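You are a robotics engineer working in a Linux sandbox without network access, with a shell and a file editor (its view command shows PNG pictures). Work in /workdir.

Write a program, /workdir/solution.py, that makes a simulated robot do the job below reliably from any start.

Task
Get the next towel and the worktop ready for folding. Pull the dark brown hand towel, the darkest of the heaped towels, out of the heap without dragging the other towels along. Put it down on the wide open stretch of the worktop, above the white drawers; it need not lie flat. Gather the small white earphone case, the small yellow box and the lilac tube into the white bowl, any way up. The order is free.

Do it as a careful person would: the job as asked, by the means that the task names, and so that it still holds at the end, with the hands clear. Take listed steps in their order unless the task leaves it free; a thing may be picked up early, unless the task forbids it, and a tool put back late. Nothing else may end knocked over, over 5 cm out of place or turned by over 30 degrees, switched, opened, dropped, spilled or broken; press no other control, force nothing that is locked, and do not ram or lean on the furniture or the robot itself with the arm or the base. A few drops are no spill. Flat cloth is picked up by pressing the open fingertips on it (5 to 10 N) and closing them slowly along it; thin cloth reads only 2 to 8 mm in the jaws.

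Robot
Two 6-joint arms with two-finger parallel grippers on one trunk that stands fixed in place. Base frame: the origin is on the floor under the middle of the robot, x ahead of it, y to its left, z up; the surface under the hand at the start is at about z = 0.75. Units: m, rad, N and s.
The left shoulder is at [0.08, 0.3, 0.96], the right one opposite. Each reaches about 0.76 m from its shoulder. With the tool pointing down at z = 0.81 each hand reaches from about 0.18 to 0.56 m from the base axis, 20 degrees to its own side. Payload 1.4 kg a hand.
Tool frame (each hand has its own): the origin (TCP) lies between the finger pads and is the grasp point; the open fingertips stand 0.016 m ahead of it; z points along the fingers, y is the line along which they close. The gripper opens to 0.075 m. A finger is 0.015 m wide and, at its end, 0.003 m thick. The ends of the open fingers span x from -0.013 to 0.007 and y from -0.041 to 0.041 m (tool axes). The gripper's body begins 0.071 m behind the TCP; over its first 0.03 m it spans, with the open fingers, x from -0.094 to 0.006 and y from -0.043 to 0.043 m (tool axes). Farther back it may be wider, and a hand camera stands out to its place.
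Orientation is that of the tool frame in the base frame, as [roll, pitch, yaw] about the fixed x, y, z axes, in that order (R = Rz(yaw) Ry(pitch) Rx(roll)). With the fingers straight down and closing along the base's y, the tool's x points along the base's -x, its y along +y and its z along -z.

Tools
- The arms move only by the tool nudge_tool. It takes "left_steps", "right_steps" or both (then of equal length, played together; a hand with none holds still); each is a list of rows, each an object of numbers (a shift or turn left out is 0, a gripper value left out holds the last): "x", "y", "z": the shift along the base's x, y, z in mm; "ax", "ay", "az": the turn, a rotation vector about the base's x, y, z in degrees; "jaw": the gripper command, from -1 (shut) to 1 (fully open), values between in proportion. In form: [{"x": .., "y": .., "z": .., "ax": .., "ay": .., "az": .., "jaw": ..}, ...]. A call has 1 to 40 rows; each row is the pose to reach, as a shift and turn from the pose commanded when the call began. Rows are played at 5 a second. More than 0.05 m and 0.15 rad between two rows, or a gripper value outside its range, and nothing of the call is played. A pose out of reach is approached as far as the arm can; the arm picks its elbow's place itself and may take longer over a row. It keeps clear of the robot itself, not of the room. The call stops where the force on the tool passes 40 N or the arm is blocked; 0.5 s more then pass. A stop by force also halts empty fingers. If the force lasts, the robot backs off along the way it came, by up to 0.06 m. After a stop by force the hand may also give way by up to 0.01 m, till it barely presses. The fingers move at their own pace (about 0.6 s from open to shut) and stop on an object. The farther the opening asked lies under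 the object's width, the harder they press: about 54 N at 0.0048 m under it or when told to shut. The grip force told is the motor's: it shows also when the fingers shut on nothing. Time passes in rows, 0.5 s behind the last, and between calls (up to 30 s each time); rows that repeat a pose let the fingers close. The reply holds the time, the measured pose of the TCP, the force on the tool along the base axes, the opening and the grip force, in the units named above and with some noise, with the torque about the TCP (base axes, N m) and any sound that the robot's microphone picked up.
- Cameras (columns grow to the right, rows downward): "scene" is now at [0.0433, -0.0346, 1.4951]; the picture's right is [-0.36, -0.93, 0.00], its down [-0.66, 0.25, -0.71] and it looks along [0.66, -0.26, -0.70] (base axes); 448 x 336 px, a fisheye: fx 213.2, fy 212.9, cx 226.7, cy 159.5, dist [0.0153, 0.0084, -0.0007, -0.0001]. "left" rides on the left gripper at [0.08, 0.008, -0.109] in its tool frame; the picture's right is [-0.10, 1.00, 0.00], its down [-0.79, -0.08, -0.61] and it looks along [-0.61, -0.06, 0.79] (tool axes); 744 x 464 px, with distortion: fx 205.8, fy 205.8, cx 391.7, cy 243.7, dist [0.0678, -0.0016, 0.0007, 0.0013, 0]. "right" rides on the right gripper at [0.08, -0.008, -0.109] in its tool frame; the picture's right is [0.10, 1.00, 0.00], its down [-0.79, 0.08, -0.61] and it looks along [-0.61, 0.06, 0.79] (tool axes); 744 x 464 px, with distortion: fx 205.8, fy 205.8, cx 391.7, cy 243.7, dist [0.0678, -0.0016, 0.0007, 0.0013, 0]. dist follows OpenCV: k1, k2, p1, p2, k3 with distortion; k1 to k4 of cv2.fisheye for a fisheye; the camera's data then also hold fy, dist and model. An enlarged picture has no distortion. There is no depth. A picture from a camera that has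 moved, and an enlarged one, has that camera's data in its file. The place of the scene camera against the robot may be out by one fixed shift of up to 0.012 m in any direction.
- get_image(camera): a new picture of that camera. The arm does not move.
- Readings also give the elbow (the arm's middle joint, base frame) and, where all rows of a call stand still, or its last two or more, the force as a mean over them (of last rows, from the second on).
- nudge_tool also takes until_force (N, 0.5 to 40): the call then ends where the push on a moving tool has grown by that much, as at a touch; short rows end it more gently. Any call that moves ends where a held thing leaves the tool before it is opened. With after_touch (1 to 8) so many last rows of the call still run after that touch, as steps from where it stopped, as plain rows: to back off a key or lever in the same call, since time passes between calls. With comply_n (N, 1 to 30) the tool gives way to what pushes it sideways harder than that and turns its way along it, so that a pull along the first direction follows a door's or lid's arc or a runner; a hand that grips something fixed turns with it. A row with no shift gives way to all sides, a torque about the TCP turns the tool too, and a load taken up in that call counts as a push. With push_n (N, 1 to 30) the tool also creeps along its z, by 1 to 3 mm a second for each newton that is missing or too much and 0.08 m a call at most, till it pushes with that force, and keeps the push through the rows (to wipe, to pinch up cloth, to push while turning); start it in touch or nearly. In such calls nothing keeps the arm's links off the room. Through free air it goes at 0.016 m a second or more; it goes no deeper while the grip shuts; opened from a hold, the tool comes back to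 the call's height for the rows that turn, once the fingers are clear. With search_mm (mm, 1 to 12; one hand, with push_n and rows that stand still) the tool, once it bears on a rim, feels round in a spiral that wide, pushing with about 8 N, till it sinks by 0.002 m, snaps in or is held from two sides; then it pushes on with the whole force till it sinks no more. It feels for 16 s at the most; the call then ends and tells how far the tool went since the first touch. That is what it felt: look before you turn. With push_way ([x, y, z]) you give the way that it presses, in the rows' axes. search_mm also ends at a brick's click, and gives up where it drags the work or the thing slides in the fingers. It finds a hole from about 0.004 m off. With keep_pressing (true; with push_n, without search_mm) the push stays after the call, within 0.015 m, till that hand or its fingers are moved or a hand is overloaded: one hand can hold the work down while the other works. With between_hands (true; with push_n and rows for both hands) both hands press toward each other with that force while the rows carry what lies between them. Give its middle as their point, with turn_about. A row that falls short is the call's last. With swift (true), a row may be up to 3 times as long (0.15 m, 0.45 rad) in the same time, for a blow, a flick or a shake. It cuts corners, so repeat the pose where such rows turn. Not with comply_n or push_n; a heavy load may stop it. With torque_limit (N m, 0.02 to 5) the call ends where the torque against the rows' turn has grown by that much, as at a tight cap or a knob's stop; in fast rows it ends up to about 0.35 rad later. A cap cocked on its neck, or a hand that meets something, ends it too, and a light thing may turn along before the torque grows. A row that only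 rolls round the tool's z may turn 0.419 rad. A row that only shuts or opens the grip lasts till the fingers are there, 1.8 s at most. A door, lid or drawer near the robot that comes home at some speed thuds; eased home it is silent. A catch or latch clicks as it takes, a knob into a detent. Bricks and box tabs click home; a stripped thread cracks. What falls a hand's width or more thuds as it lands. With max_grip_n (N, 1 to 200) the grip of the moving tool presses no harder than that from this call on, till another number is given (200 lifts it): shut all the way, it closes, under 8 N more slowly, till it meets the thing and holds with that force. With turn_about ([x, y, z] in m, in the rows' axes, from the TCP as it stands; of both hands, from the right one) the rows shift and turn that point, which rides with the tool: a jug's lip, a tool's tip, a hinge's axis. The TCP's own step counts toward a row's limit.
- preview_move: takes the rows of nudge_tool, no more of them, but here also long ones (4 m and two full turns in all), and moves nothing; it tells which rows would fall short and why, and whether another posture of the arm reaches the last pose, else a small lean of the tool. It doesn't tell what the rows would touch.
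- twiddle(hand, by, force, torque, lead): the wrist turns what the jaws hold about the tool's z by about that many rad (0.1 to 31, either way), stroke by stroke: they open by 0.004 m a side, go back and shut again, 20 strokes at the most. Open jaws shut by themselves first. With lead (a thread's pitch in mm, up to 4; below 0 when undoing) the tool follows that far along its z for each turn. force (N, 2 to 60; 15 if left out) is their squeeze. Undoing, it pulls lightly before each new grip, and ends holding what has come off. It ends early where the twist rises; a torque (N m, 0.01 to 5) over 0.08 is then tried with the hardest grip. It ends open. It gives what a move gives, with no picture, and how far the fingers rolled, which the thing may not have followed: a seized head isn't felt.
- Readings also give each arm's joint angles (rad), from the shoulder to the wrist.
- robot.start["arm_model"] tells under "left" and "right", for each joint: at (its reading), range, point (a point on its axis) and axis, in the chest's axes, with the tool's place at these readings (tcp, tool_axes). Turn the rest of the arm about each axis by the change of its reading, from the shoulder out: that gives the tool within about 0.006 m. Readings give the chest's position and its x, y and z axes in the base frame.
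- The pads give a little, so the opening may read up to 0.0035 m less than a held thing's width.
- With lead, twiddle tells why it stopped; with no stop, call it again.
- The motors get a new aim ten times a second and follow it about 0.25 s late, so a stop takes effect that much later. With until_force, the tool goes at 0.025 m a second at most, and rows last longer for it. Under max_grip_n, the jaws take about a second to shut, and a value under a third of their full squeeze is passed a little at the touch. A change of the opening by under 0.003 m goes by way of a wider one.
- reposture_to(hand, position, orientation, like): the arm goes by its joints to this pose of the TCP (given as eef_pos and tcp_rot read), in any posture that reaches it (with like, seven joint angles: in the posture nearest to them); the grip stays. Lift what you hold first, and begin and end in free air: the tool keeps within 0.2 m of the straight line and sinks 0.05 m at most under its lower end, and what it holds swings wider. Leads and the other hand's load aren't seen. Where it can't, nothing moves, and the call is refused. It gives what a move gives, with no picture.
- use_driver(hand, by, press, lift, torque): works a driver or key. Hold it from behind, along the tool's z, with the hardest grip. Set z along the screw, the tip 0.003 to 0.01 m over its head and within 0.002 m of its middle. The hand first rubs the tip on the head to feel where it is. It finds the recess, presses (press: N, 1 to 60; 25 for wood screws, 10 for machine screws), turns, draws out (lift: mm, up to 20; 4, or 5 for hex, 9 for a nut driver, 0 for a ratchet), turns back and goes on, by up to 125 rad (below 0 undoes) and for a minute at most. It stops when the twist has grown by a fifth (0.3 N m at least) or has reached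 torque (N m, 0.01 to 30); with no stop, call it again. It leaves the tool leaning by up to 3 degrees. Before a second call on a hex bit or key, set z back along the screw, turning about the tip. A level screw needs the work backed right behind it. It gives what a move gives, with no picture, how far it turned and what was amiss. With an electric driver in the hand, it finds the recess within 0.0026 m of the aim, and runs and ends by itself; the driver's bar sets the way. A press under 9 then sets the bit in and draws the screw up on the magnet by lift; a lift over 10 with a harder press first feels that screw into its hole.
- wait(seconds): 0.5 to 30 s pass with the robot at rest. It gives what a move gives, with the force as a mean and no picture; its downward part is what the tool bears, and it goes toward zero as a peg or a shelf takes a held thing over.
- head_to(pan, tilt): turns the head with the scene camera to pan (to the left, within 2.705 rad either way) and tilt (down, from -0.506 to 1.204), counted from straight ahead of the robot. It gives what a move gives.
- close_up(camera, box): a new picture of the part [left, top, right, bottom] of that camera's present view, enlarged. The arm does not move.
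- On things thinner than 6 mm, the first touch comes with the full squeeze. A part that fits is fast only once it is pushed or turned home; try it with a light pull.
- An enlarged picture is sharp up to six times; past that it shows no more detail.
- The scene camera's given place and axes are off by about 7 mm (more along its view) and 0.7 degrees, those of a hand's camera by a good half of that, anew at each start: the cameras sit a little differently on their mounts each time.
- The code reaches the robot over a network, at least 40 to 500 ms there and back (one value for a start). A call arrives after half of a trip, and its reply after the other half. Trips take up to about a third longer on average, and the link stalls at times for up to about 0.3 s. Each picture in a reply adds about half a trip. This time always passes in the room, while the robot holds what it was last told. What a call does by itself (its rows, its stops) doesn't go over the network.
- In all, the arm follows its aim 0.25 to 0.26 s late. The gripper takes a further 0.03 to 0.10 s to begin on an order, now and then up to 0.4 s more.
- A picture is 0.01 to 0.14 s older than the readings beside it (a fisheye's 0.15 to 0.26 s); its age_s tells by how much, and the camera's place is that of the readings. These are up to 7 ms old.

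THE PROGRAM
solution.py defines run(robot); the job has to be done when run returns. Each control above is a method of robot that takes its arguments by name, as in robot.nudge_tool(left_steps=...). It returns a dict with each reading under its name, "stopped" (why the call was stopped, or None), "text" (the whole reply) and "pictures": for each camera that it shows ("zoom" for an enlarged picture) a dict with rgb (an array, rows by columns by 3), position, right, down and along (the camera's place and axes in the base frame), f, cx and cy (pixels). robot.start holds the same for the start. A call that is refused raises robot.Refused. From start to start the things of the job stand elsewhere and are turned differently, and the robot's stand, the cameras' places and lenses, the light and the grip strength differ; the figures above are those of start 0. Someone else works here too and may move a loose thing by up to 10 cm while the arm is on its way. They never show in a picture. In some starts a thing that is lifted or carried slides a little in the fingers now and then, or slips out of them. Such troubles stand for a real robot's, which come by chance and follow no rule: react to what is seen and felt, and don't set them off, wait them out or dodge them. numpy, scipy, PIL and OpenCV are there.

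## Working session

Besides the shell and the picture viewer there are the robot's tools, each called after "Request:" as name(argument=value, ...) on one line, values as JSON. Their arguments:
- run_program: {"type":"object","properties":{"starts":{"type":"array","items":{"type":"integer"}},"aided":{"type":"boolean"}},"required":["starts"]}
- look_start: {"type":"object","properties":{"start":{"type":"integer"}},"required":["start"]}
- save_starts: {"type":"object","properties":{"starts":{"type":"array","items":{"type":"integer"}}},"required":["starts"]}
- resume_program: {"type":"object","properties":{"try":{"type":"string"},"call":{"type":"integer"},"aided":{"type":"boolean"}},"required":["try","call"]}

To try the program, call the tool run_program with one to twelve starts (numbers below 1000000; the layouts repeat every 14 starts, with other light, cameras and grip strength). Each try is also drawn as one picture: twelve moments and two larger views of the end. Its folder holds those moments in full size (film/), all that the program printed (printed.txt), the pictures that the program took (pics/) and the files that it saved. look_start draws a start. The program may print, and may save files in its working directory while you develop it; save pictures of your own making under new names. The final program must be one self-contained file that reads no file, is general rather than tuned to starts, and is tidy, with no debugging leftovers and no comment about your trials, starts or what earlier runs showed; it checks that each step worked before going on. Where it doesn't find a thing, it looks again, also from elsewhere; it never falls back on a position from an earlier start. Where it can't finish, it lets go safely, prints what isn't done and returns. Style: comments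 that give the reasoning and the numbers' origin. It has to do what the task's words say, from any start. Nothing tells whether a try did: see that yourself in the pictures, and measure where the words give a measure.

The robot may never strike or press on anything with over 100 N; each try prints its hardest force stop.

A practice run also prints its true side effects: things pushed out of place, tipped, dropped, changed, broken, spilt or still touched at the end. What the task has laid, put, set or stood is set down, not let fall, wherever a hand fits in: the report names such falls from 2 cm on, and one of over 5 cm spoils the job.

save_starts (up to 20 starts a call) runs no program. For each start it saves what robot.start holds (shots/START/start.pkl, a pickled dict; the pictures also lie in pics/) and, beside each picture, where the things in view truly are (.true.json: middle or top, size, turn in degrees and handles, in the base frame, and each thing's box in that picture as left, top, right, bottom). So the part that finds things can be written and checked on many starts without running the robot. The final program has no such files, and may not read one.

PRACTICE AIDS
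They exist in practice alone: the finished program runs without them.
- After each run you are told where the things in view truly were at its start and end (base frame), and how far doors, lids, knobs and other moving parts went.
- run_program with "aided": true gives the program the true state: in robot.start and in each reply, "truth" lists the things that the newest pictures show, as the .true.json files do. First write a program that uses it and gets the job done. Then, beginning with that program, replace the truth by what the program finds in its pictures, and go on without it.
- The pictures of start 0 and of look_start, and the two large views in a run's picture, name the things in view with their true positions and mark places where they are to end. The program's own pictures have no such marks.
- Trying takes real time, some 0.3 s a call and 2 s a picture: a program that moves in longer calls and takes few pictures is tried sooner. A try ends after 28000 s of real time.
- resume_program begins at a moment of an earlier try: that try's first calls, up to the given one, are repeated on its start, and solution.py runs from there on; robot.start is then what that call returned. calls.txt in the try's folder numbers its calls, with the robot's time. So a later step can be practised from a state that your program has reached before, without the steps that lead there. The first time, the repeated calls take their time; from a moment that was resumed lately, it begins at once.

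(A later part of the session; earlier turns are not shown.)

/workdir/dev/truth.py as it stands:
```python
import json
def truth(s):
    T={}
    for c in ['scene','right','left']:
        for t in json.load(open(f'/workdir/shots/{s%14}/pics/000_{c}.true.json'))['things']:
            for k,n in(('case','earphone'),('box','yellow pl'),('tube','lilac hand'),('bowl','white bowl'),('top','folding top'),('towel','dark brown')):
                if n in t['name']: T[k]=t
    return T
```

View /workdir/view/a.png

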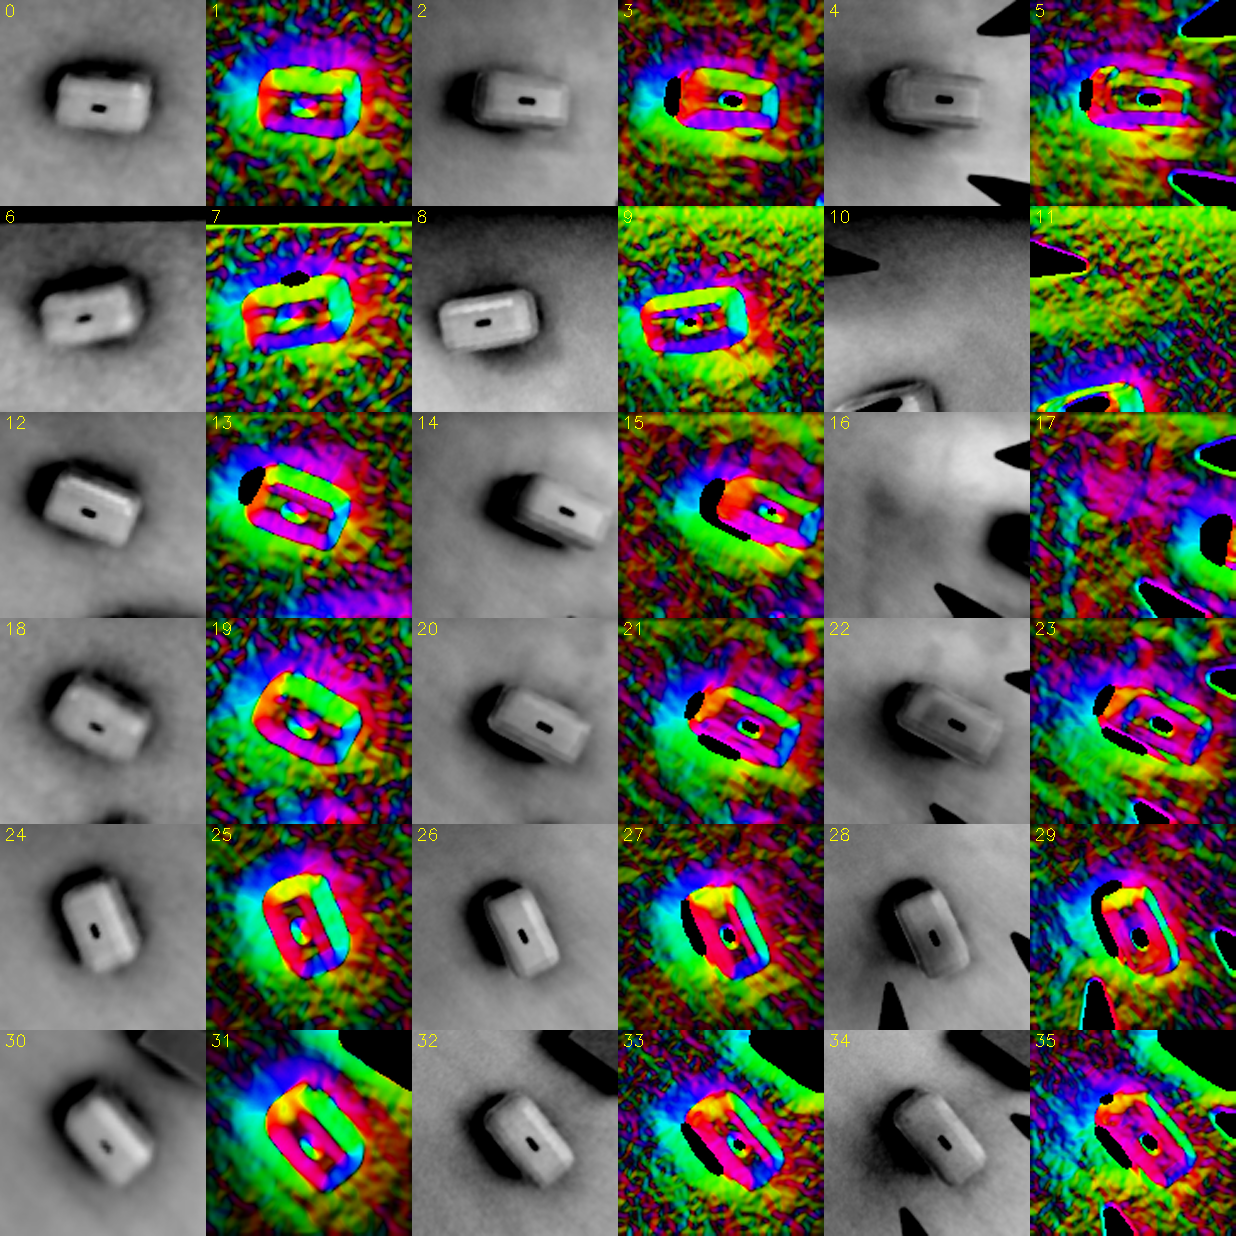

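```bash
cd /workdir && ls -la . src dev runs && cat src/10_head.py
```

```text
.:
total 48
drwxr-xr-x  9 agent agent 4096 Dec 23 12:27 .
drwxr-xr-x 22 root  root  4096 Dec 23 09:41 ..
drwxr-xr-x  2 agent agent 4096 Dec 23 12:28 dev
drwxr-xr-x  2 agent agent 4096 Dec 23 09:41 pics
drwxr-xr-x 22 agent agent 4096 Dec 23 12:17 runs
drwxr-xr-x 32 agent agent 4096 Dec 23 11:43 shots
-rw-r--r--  1 agent agent 8415 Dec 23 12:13 solution.py
drwxr-xr-x  2 agent agent 4096 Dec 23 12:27 src
drwxr-xr-x  3 agent agent 4096 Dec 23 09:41 start0
drwxr-xr-x  2 agent agent 4096 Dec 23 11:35 view

dev:
total 68
drwxr-xr-x 2 agent agent 4096 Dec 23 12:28 .
drwxr-xr-x 9 agent agent 4096 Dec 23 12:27 ..
-rw-r--r-- 1 agent agent 4426 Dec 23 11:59 base.py
-rw-r--r-- 1 agent agent 1042 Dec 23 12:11 camerr.py
-rw-r--r-- 1 agent agent 1320 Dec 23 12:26 colours.py
-rw-r--r-- 1 agent agent 1137 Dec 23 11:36 exp1.py
-rw-r--r-- 1 agent agent 1040 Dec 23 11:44 exp2.py
-rw-r--r-- 1 agent agent 2789 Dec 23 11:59 exp3.py
-rw-r--r-- 1 agent agent 3989 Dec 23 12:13 exp4.py
-rw-r--r-- 1 agent agent 1508 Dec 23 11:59 fake.py
-rw-r--r-- 1 agent agent 1555 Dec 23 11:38 geo.py
-rw-r--r-- 1 agent agent  739 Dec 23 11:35 mont.py
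-rw-r--r-- 1 agent agent  574 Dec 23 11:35 tab.py
-rw-r--r-- 1 agent agent 1229 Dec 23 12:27 test_see.py
-rw-r--r-- 1 agent agent  376 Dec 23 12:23 truth.py
-rw-r--r-- 1 agent agent  705 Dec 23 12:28 v1.py

runs:
total 88
drwxr-xr-x 22 agent agent 4096 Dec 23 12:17 .
drwxr-xr-x  9 agent agent 4096 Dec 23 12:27 ..
drwxr-xr-x  4 agent agent 4096 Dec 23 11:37 002_start0
drwxr-xr-x  4 agent agent 4096 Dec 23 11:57 004_start0
drwxr-xr-x  4 agent agent 4096 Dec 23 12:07 005_start0
drwxr-xr-x  4 agent agent 4096 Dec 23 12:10 005_start1
drwxr-xr-x  4 agent agent 4096 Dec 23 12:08 005_start12
drwxr-xr-x  4 agent agent 4096 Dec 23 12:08 005_start3
drwxr-xr-x  4 agent agent 4096 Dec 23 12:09 005_start8
drwxr-xr-x  4 agent agent 4096 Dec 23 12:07 005_start9
drwxr-xr-x  4 agent agent 4096 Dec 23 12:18 006_start14
drwxr-xr-x  4 agent agent 4096 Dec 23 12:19 006_start15
drwxr-xr-x  4 agent agent 4096 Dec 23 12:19 006_start16
drwxr-xr-x  4 agent agent 4096 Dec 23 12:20 006_start17
drwxr-xr-x  4 agent agent 4096 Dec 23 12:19 006_start18
drwxr-xr-x  4 agent agent 4096 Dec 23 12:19 006_start19
drwxr-xr-x  4 agent agent 4096 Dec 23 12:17 006_start20
drwxr-xr-x  4 agent agent 4096 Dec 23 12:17 006_start21
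drwxr-xr-x  4 agent agent 4096 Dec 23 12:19 006_start22
drwxr-xr-x  4 agent agent 4096 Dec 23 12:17 006_start23
drwxr-xr-x  4 agent agent 4096 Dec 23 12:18 006_start24
drwxr-xr-x  4 agent agent 4096 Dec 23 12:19 006_start26

src:
total 24
drwxr-xr-x 2 agent agent  4096 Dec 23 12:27 .
drwxr-xr-x 9 agent agent  4096 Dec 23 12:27 ..
-rw-r--r-- 1 agent agent  2398 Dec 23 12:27 10_head.py
-rw-r--r-- 1 agent agent 10492 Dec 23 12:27 20_see.py
"""Clear the worktop into the white bowl, then lay the dark brown towel on it.

The small things go first, because they lie where the towel is to go.  The head
camera finds everything roughly; the hand camera then aims the fingers, since
the hand truly sits up to 6 degrees off its readings.  Units: m, rad, N.
"""
from collections import namedtuple

import cv2
import numpy as np
from scipy import ndimage
from scipy.spatial.transform import Rotation

TABLE = 0.75                                  # height of the worktop (given)
UP = np.array([0.0, 0.0, 1.0])

# Sizes are length, width and height as the things lie; "corner" rounds the outline.
Kind = namedtuple("Kind", "name length width height corner")
CASE = Kind("white earphone case", 0.052, 0.031, 0.027, 0.007)
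BOX = Kind("yellow box", 0.060, 0.028, 0.026, 0.001)
TUBE = Kind("lilac tube", 0.075, 0.021, 0.016, 0.004)
KINDS = (CASE, BOX, TUBE)
TUBE_CAP = 0.009                              # the tube's white end, which is not lilac

# The bowl: radius of the rim and of the flat floor, their heights over the worktop.
RIM_RADIUS, RIM_HEIGHT = 0.084, 0.061
FLOOR_RADIUS, FLOOR_HEIGHT = 0.036, 0.007

# A thing as seen: its middle (x, y), the heading of its length, the quality of the match.
Seen = namedtuple("Seen", "xy yaw score")


class Trouble(Exception):
    """A step could not be done; the message says which."""


def rot(axis, angle):
    return Rotation.from_rotvec(np.asarray(axis, float) * angle).as_matrix()


def rot_x(a):
    c, s = np.cos(a), np.sin(a)
    return np.array([[1, 0, 0], [0, c, -s], [0, s, c]])


def rot_y(a):
    c, s = np.cos(a), np.sin(a)
    return np.array([[c, 0, s], [0, 1, 0], [-s, 0, c]])


def rot_z(a):
    c, s = np.cos(a), np.sin(a)
    return np.array([[c, -s, 0], [s, c, 0], [0, 0, 1]])


def turn_between(first, second):
    """The rotation vector, in base axes, that takes one orientation to another."""
    return Rotation.from_matrix(second @ first.T).as_rotvec()


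def direction(angle):
    return np.array([np.cos(angle), np.sin(angle)])


def heading(vector):
    return np.arctan2(vector[1], vector[0])


def half_turn(angle):
    """An angle between two lines (not arrows), within 90 degrees either way."""
    return (angle + np.pi / 2) % np.pi - np.pi / 2


def at(xy, z):
    return np.array([xy[0], xy[1], z])


def length(vector):
    return np.linalg.norm(vector, axis=-1)
```

```bash
cd /workdir && cat src/20_see.py && cat dev/test_see.py
```

```text
# ------------------------------------------------------------------ pictures

def project(pic, points):
    """Pixel (column, row) of base-frame points; NaN where the lens cannot see them."""
    rays = np.asarray(points, float) - pic["position"]
    x, y, z = (rays @ np.asarray(pic[axis]) for axis in ("right", "down", "along"))
    if pic.get("model") == "fisheye":
        off_axis = np.hypot(x, y) + 1e-12
        angle = np.arctan2(off_axis, z)
        bent = angle * (1 + sum(k * angle ** (2 * i + 2) for i, k in enumerate(pic["dist"])))
        u, v = x * bent / off_axis, y * bent / off_axis
    else:
        # Past 68 degrees off the axis the distortion polynomial no longer holds.
        z = np.where(np.hypot(x, y) < 2.5 * z, z, np.nan)
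        u, v = x / z, y / z
        if "dist" in pic:
            k1, k2, p1, p2, k3 = pic["dist"]
            r2 = u * u + v * v
            gain = 1 + r2 * (k1 + r2 * (k2 + r2 * k3))
            u, v = (u * gain + 2 * p1 * u * v + p2 * (r2 + 2 * u * u),
                    v * gain + 2 * p2 * u * v + p1 * (r2 + 2 * v * v))
    return np.stack([pic["cx"] + pic["f"] * u, pic["cy"] + pic.get("fy", pic["f"]) * v], -1)


def blur(image, cells):
    return cv2.GaussianBlur(image.astype(np.float32), (0, 0), cells)


def disc(cells):
    size = 2 * max(1, int(round(cells))) + 1
    return cv2.getStructuringElement(cv2.MORPH_ELLIPSE, (size, size))


def grow(mask, cells):
    return cv2.dilate(mask.astype(np.uint8), disc(cells)) > 0


def shrink(mask, cells):
    return ~grow(~mask, cells)


class Plan:
    """A picture laid onto a level plane: a square map, rows along x, columns along y.

    light, red and blue are logarithms relative to the worktop's own colour (red
    and blue against green), which takes out exposure and colour cast.
    """

    def __init__(self, pic, centre, half, z, cell):
        self.eye, self.z, self.cell = np.asarray(pic["position"]), z, cell
        steps = np.arange(-round(half / cell), round(half / cell) + 1) * cell
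        self.xy = np.stack(np.meshgrid(steps, steps, indexing="ij"), -1) + centre
        points = np.dstack([self.xy, np.full(self.xy.shape[:2], z)])
        pixels = np.nan_to_num(project(pic, points) - 0.5, nan=-9).astype(np.float32)
        rows, columns = pic["rgb"].shape[:2]
        self.seen = np.all((pixels >= 1) & (pixels <= (columns - 2, rows - 2)), -1)
        rgb = cv2.remap(blur(pic["rgb"], 0.6), pixels[..., 0], pixels[..., 1], cv2.INTER_LINEAR)
        logs = np.log(rgb + 2)
        self.light = logs.mean(-1)
        self.red, self.blue = logs[..., 0] - logs[..., 1], logs[..., 2] - logs[..., 1]
        # The worktop is the commonest of the bright surfaces in any map made here.
        if self.seen.any():
            bright = self.seen & (self.light > np.percentile(self.light[self.seen], 90) - 0.5)
            for layer in (self.light, self.red, self.blue):
                layer -= np.median(layer[bright])

    def index(self, xy):
        """Row and column of base-frame places, as fractions."""
        return (np.asarray(xy) - self.xy[0, 0]) / self.cell

    def sample(self, layer, xy):
        places = np.moveaxis(self.index(xy), -1, 0)
        return ndimage.map_coordinates(np.asarray(layer, np.float32), places, order=1)

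    def cast(self, points):
        """Where points in space show in this map."""
        rays = points - self.eye
        return self.eye[:2] + rays[..., :2] * (self.z - self.eye[2]) / rays[..., 2:]

    def smooth(self, layer, metres):
        return blur(layer, metres / self.cell)

    def dark(self):
        """Fingers, towels and gaps: under half as bright as the worktop."""
        return self.smooth(self.light, 0.001) < -0.7

    def yellow(self):
        """0 to 1.  The box has blue -0.95 and red 0.16; the wooden floor blue -0.2."""
        return np.clip((-self.smooth(self.blue, 0.001) - 0.3) / 0.3, 0, 1) * (self.light > -1.3)

    def lilac(self):
        """0 to 1.  The tube has red 0.10, blue 0.20 and light -0.2; the towels are darker."""
        tint = self.smooth(self.red + self.blue, 0.0015)
        bluish = self.smooth(self.blue, 0.0015) > 0.03
        return np.clip((tint - 0.08) / 0.14, 0, 1) * bluish * ~self.dark()

    def edges(self, layer, faint, ignore=None):
        """Rise of a layer along x and y, levelled to about 1 where it beats `faint` a mm.

        Levelling makes a faint edge all round count for more than a strong bit of one.
        """
        rise = np.stack(np.gradient(self.smooth(layer, 0.0012), self.cell * 1000))
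        rise /= np.sqrt((rise ** 2).sum(0) + faint ** 2)
        blind = ~self.seen if ignore is None else ~self.seen | ignore
        return rise * ~grow(blind, 0.002 / self.cell)


def footprint(long, wide, corner):
    """The outline of a rounded rectangle about the origin, its length along x."""
    return np.array([np.sign(direction(quarter + np.pi / 4)) * (long / 2 - corner, wide / 2 - corner)
                     + corner * direction(quarter + part)
                     for quarter in np.arange(4) * np.pi / 2 for part in (0, np.pi / 4, np.pi / 2)])


def rim_points(outline, count=48):
    """Evenly spaced points on a convex outline, and the inward normal at each."""
    ring = cv2.convexHull(outline.astype(np.float32), clockwise=False)[:, 0].astype(float)
    ring = np.vstack([ring, ring[:1]])
    way = np.r_[0, np.cumsum(length(np.diff(ring, axis=0)))]
    marks = np.linspace(0, way[-1], count, endpoint=False)
    points = np.stack([np.interp(marks, way, ring[:, i]) for i in (0, 1)], -1)
    along = np.roll(points, -1, 0) - np.roll(points, 1, 0)
    return points, along[:, ::-1] * (-1, 1) / length(along)[:, None]


def match_outline(plan, edges, outline, slack):
    """For each cell: how well edges that rise inward follow the outline moved there."""
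    points, inward = rim_points(outline, 96)
    reach = int(np.abs(points).max() / plan.cell + 3 * slack / plan.cell) + 2
    cells = points / plan.cell + reach
    low = np.floor(cells).astype(int)
    total = 0
    for axis in (0, 1):
        kernel = np.zeros((2 * reach + 1, 2 * reach + 1), np.float32)
        for corner in ((0, 0), (0, 1), (1, 0), (1, 1)):
            share = np.prod(1 - np.abs(cells - low - corner), axis=1)
            np.add.at(kernel, tuple((low + corner).T), share * inward[:, axis] / len(points))
        if slack:
            kernel = plan.smooth(kernel, slack)
        total = total + cv2.filter2D(edges[axis], -1, kernel, borderType=cv2.BORDER_CONSTANT)
    return total


def peaks(plan, score, allowed, apart, count):
    """The best few local maxima of a score, as cell indices."""
    score = np.where(allowed, score, -1).astype(np.float32)
    tops = np.argwhere((score == cv2.dilate(score, disc(apart / plan.cell))) & (score > 0))
    return sorted(map(tuple, tops), key=lambda cell: -score[cell])[:count]


def thing_edges(plan, kind):
    """Each thing has its own cue; the white case only the contact shadow round it."""
    if kind is CASE:
        others = plan.dark() | grow(plan.yellow() + plan.lilac() > 0.5, 0.001 / plan.cell)
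        return plan.edges(plan.light, 0.012, others)
    return plan.edges(plan.yellow() if kind is BOX else plan.lilac(), 0.06)


def fit_thing(pic, kind, near, floor):
    """Fit the thing's solid outline, as this camera would see it, within 15 mm of a guess."""
    plan = Plan(pic, near, 0.085, floor + kind.height / 2, 0.001)
    edges = thing_edges(plan, kind)
    base = footprint(kind.length - TUBE_CAP * (kind is TUBE), kind.width, kind.corner)
    # Rounded things show less of their height than a sharp box does.
    heights = (floor + kind.corner / 2, floor + kind.height - kind.corner / 2)
    close = length(plan.xy - near) < 0.015

    def fit(yaw):
        flat = base @ rot_z(yaw)[:2, :2].T + near
        solid = np.vstack([np.c_[flat, np.full(len(flat), z)] for z in heights])
        outline = plan.cast(solid) - near
        score = np.where(close, match_outline(plan, edges, outline, 0), -1)
        best = np.unravel_index(score.argmax(), score.shape)
        return score[best], yaw, plan.xy[best], outline

    rough = max((fit(yaw) for yaw in np.radians(np.arange(0, 180, 12))), key=lambda f: f[0])
    _, yaw, xy, outline = max((fit(rough[1] + d) for d in np.radians((-6, -3, 0, 3, 6))),
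                              key=lambda f: f[0])
    # A real thing has edges on every side, so its weakest third counts for half.
    points, inward = rim_points(outline)
    support = np.max([sum(plan.sample(edges[i], xy + points + out * inward) * inward[:, i]
                          for i in (0, 1)) for out in (-0.0015, 0, 0.0015)], axis=0)
    thirds = ndimage.uniform_filter1d(support, len(support) // 3, mode="wrap")
    return Seen(xy, yaw, (support.mean() + thirds.min()) / 2)


def thing_candidates(pic, kind, centre, half, allowed=None, floor=TABLE, count=3):
    """The likeliest places of a small thing within a square, best first."""
    plan = Plan(pic, centre, half + 0.04, floor + kind.height / 2, 0.0015)
    edges = thing_edges(plan, kind)
    base = footprint(kind.length - TUBE_CAP * (kind is TUBE) + 0.002, kind.width + 0.004, kind.corner)
    score = np.max([match_outline(plan, edges, base @ rot_z(yaw)[:2, :2].T, 0.002)
                    for yaw in np.radians(np.arange(0, 180, 15))], axis=0)
    where = plan.seen & (np.abs(plan.xy - centre).max(-1) <= half)
    if allowed is not None:
        where &= allowed(plan.xy)
    fits = [fit_thing(pic, kind, plan.xy[cell], floor) for cell in peaks(plan, score, where, 0.02, count)]
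    return sorted(fits, key=lambda seen: -seen.score)


def bowl_candidate(pic, centre, half):
    """The best circle of the rim's size that is brighter than what lies outside it."""
    plan = Plan(pic, centre, half + RIM_RADIUS + 0.02, TABLE + RIM_HEIGHT, 0.0015)
    edges = plan.edges(plan.light, 0.012, plan.dark() | (plan.yellow() > 0.5))
    circle = direction(np.linspace(0, 2 * np.pi, 64, endpoint=False)).T
    where = plan.seen & (np.abs(plan.xy - centre).max(-1) <= half)
    found = []
    # The camera's height and tilt are a little off, so the rim may look 6 % smaller or larger.
    for radius in RIM_RADIUS * np.linspace(0.94, 1.06, 9):
        score = np.where(where, match_outline(plan, edges, radius * circle, 0.001), -1)
        best = np.unravel_index(score.argmax(), score.shape)
        found.append(Seen(plan.xy[best], radius, score[best]))
    return max(found, key=lambda seen: seen.score)


import sys,glob,time;sys.path.insert(0,'dev')
from geo import load
from truth import truth
exec(open('src/10_head.py').read()+open('src/20_see.py').read())
K={'case':CASE,'box':BOX,'tube':TUBE}
def show(k,c,t):
    ty=np.radians(t['yaw']+(0 if k=='case' else 90))
    good=[s for s in c if length(s.xy-t['centre'][:2])<.04]; bad=[s for s in c if length(s.xy-t['centre'][:2])>=.04]
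    g=good[0] if good else None
    return f" |{k} "+(f"{g.score:.2f} {length(g.xy-t['centre'][:2])*1000:2.0f}mm {np.degrees(half_turn(g.yaw-ty)):3.0f}" if g else '---- ---- ---')+f" f{max([s.score for s in bad]+[0]):.2f}"
for s in [14,15,16,17,18,19,20,21,22,23,24,26]:
    T=truth(s); d=f'runs/006_start{s}/pics/'; t0=time.time()
    p=load(d+'009_zoom.png'); b=bowl_candidate(p,np.array([.5,0]),.4)
    out=f"{s} bowl {b.score:.2f} {length(b.xy-T['bowl']['centre'][:2])*1000:2.0f}mm r{b.yaw:.3f}"
    for k in K: out+=show(k,thing_candidates(p,K[k],np.array([.45,0]),.4,lambda xy:length(xy-b.xy)>.08,count=5),T[k])
    print(out,round(time.time()-t0,1))
    out='   hand'
    for f in sorted(glob.glob(d+'*right.png'))[1:3]:
        out+=show('case',thing_candidates(load(f),CASE,np.array(T['case']['centre'][:2]),.12),T['case'])
    print(out)
```

```bash
cd /workdir && cat dev/base.py && cat dev/geo.py dev/mont.py dev/truth.py
```

```text
import numpy as np, cv2, pickle, time
from scipy.spatial.transform import Rotation as Rot
np.set_printoptions(precision=4, suppress=True, linewidth=160)
def rpy(v): return Rot.from_euler('xyz', v).as_matrix()
def rv(v): return Rot.from_rotvec(v).as_matrix()
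def unit(v):
    v=np.asarray(v,float); return v/np.linalg.norm(v)
DOWN=np.diag([-1.,1.,-1.])
def tool(yaw,lean=0.,lean_dir=None):
    """yaw: heading in which the camera looks (camera sits on the opposite side)."""
    R=rv([0,0,yaw])@DOWN
    d=yaw if lean_dir is None else lean_dir
    return rv(lean*np.array([np.sin(d),-np.cos(d),0]))@R
class Bot:
    def __init__(s,robot):
        s.r=robot; s.last=robot.start; s.log=[]
        s.cmd={h:s.pose(h) for h in('left','right')}
    def pose(s,h): return np.array(s.last[h+'_eef_pos']),rpy(s.last[h+'_tcp_rot'])
    def rows(s,h,p,R,jaw=None,step=0.04,turn=0.13,hold=0):
        p0,R0=s.cmd[h]; d=np.array(p)-p0; w=Rot.from_matrix(R@R0.T).as_rotvec()
        n=max(1,int(np.ceil(max(np.linalg.norm(d)/step,np.linalg.norm(w)/turn))))
        out=[]
        for k in list(range(1,n+1))+[n]*hold:
            a=k/n; r=dict(zip(('x','y','z','ax','ay','az'),map(float,np.r_[d*a*1000,np.degrees(w)*a])))
            if jaw is not None: r['jaw']=jaw
            out.append(r)
        return out
    def go(s,h,p,R=None,jaw=None,step=0.04,turn=0.13,hold=0,**kw):
        R=s.cmd[h][1] if R is None else R
        rows=s.rows(h,p,R,jaw,step,turn,hold)
        s.last=s.r.nudge_tool(**{h+'_steps':rows},**kw)
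        s.cmd[h]=(np.array(p,float),R)
        q,Q=s.pose(h)
        print(f"go {h} t={s.last['time_s']} cmd",np.array(p),'err mm',np.round((q-p)*1000,1),'deg',np.round(np.degrees(Rot.from_matrix(Q@R.T).as_rotvec()),1),'F',s.last[h+'_ft_force'],'w',s.last[h+'_width'],'g',s.last[h+'_finger_force'],'stop',s.last['stopped'])
        if s.last['stopped']: s.cmd[h]=s.pose(h)
        return s.last
    def keep(s,tag,rep):
        s.log.append((tag,rep)); return rep
    def save(s): pickle.dump(s.log,open('log.pkl','wb'))
# ---- kinematics
AXIS={'left':np.array([0.06,0.3,0.96]),'right':np.array([0.06,-0.3,0.96])}
T0=np.array([[0,0,1.],[0,1,0],[-1,0,0]])
LO=np.array([-2.58,-1.535,0.035,-1.535,-1.535,-2.059]);HI=np.array([2.58,2.059,3.054,1.535,1.535,2.059])
def Rx(a): c,s=np.cos(a),np.sin(a); return np.array([[1,0,0],[0,c,-s],[0,s,c]])
def Ry(a): c,s=np.cos(a),np.sin(a); return np.array([[c,0,s],[0,1,0],[-s,0,c]])
def Rz(a): c,s=np.cos(a),np.sin(a); return np.array([[c,-s,0],[s,c,0],[0,0,1]])
L2=np.hypot(.245,.06);A2=np.arctan2(.06,.245)
def fk(h,q):
    A=Rz(q[0]); B=A@Ry(q[1]); C=B@Ry(q[2]-np.pi/2); D=C@Ry(q[3]); R=D@Rz(q[4])@Rx(q[5])@T0
    return AXIS[h]+A@[.02,0,0]+B@[0,0,.264]+C@[.245,0,.06]+D@[.074,0,0]+R@[.044,0,.1663],R
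def ik(h,p,R,margin=0.05):
    W=p-R@[.044,0,.1663]-AXIS[h]; a=np.arctan2(W[1],W[0]); M=Rz(-a)@R
    b=np.arcsin(np.clip(M[1,2],-1,1)); t=np.arctan2(-M[2,2],M[0,2])
    X=(Ry(t)@Rz(b)).T@M@T0.T; roll=np.arctan2(X[2,1],X[1,1])
    r=np.hypot(W[0],W[1])-.02-.074*np.cos(t); z=W[2]+.074*np.sin(t); d=np.hypot(r,z)
    c=(d*d-.264**2-L2**2)/(2*.264*L2)
    if abs(c)>0.97: return None
    e=np.arccos(c); q1=np.arctan2(r,z)-np.arctan2(L2*np.sin(e),.264+L2*c); q2=e+A2
    q=np.array([a,q1,q2,t-(q1+q2-np.pi/2),b,roll])
    return q if np.all(q>LO+margin)&np.all(q<HI-margin) else None
def joints(h,rep):
    j=rep[h+'_joint angles']; s=1 if h=='right' else -1
    return np.array([s*j[0],j[1],j[3],j[4],-s*(j[5]-np.pi/2),s*j[6]])
def thing(rep,n):
    for t in rep.get('truth',[]):
        if n in t['name']: return t
def towels(rep):
    for t in rep.get('truth',[]):
        if 'towel' in t['name']: print('     ',t['name'],t['centre'],t['own_corners'] if 'brown' in t['name'] else '')
def feasible(h,p,yaw,lean0=0.):
    a=np.arctan2(*(p-AXIS[h])[1::-1])
    for l in np.arange(lean0,2.0,0.03):
        R=tool(yaw,l,a)
        if ik(h,p,R,0.1) is not None: return R,l
    return None,None
def path_rows(b,h,poses):
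    p0,R0=b.cmd[h]
    return [dict(zip(('x','y','z','ax','ay','az'),map(float,np.r_[(p-p0)*1000,np.degrees(Rot.from_matrix(R@R0.T).as_rotvec())]))) for p,R in poses]
BOWLS=[(.643,-.007),(.556,.002),(.485,.067),(.508,.107),(.34,.253),(.494,.083),(.473,.094),(.53,.065),(.481,.03),(.511,.038),(.547,-.043),(.482,-.004),(.52,.151),(.506,.062)]
def layout(rep):
    c=thing(rep,'bowl')['centre']; return int(np.argmin(np.linalg.norm(np.array(BOWLS)-c[:2],axis=1)))
import numpy as np, cv2, json, pickle
def project(pic,P):
    P=np.asarray(P,float); d=P-np.asarray(pic['position'])
    x,y,z=d@np.asarray(pic['right']),d@np.asarray(pic['down']),d@np.asarray(pic['along'])
    m=pic.get('model'); fy=pic.get('fy',pic['f'])
    if m=='fisheye':
        r=np.hypot(x,y)+1e-12; t=np.arctan2(r,z); k=pic['dist']
        s=t*(1+k[0]*t**2+k[1]*t**4+k[2]*t**6+k[3]*t**8)/r; u,v=x*s,y*s
    else:
        z=np.where(z>1e-3,z,np.nan); u,v=x/z,y/z
        if m=='radial':
            k1,k2,p1,p2,k3=pic['dist']; r2=u*u+v*v; r2=np.where(r2<6,r2,np.nan); g=1+k1*r2+k2*r2**2+k3*r2**3
            u,v=u*g+2*p1*u*v+p2*(r2+2*u*u),v*g+p1*(r2+2*v*v)+2*p2*u*v
    return np.stack([pic['cx']+pic['f']*u,pic['cy']+fy*v],-1)
def ortho(pic,x0,x1,y0,y1,z=0.75,res=0.001):
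    X,Y=np.meshgrid(np.arange(x1,x0,-res),np.arange(y1,y0,-res),indexing='ij')
    uv=np.nan_to_num(project(pic,np.stack([X,Y,X*0+z],-1)),nan=-99).astype(np.float32)
    return cv2.remap(pic['rgb'],uv[...,0],uv[...,1],cv2.INTER_LINEAR)
def load(f):
    p=json.load(open(f[:-4]+'.json')); p['rgb']=cv2.imread(f)[...,::-1].copy(); return p
def grid(im,x0,x1,y0,y1,res,step=0.1):
    im=im.copy()
    for x in np.arange(np.ceil(x0/step)*step,x1,step):
        r=int((x1-x)/res); cv2.line(im,(0,r),(im.shape[1],r),(0,120,120),1); cv2.putText(im,'%.2f'%x,(2,r-2),0,.4,(255,255,0))
    for y in np.arange(np.ceil(y0/step)*step,y1,step):
        c=int((y1-y)/res); cv2.line(im,(c,0),(c,im.shape[0]),(0,120,120),1); cv2.putText(im,'%.2f'%y,(c+2,12),0,.4,(255,255,0))
    return im
import cv2,sys,numpy as np
def mont(files,out,cols,scale=1,gamma=1.0,labels=None):
    ims=[]
    for i,f in enumerate(files):
        im=cv2.imread(f) if isinstance(f,str) else f
        im=(255*(im/255.)**gamma).astype(np.uint8)
        im=cv2.resize(im,None,fx=scale,fy=scale,interpolation=cv2.INTER_CUBIC if scale>1 else cv2.INTER_AREA)
        cv2.putText(im,str(labels[i] if labels else i),(4,16),0,0.55,(0,255,255),1)
        ims.append(im)
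    H=max(i.shape[0] for i in ims);W=max(i.shape[1] for i in ims)
    ims=[np.pad(i,((0,H-i.shape[0]),(0,W-i.shape[1]),(0,0))) for i in ims]
    while len(ims)%cols: ims.append(np.zeros_like(ims[0]))
    cv2.imwrite(out,np.vstack([np.hstack(ims[i:i+cols]) for i in range(0,len(ims),cols)]))
import json
def truth(s):
    T={}
    for c in ['scene','right','left']:
        for t in json.load(open(f'/workdir/shots/{s%14}/pics/000_{c}.true.json'))['things']:
            for k,n in(('case','earphone'),('box','yellow pl'),('tube','lilac hand'),('bowl','white bowl'),('top','folding top'),('towel','dark brown')):
                if n in t['name']: T[k]=t
    return T
```

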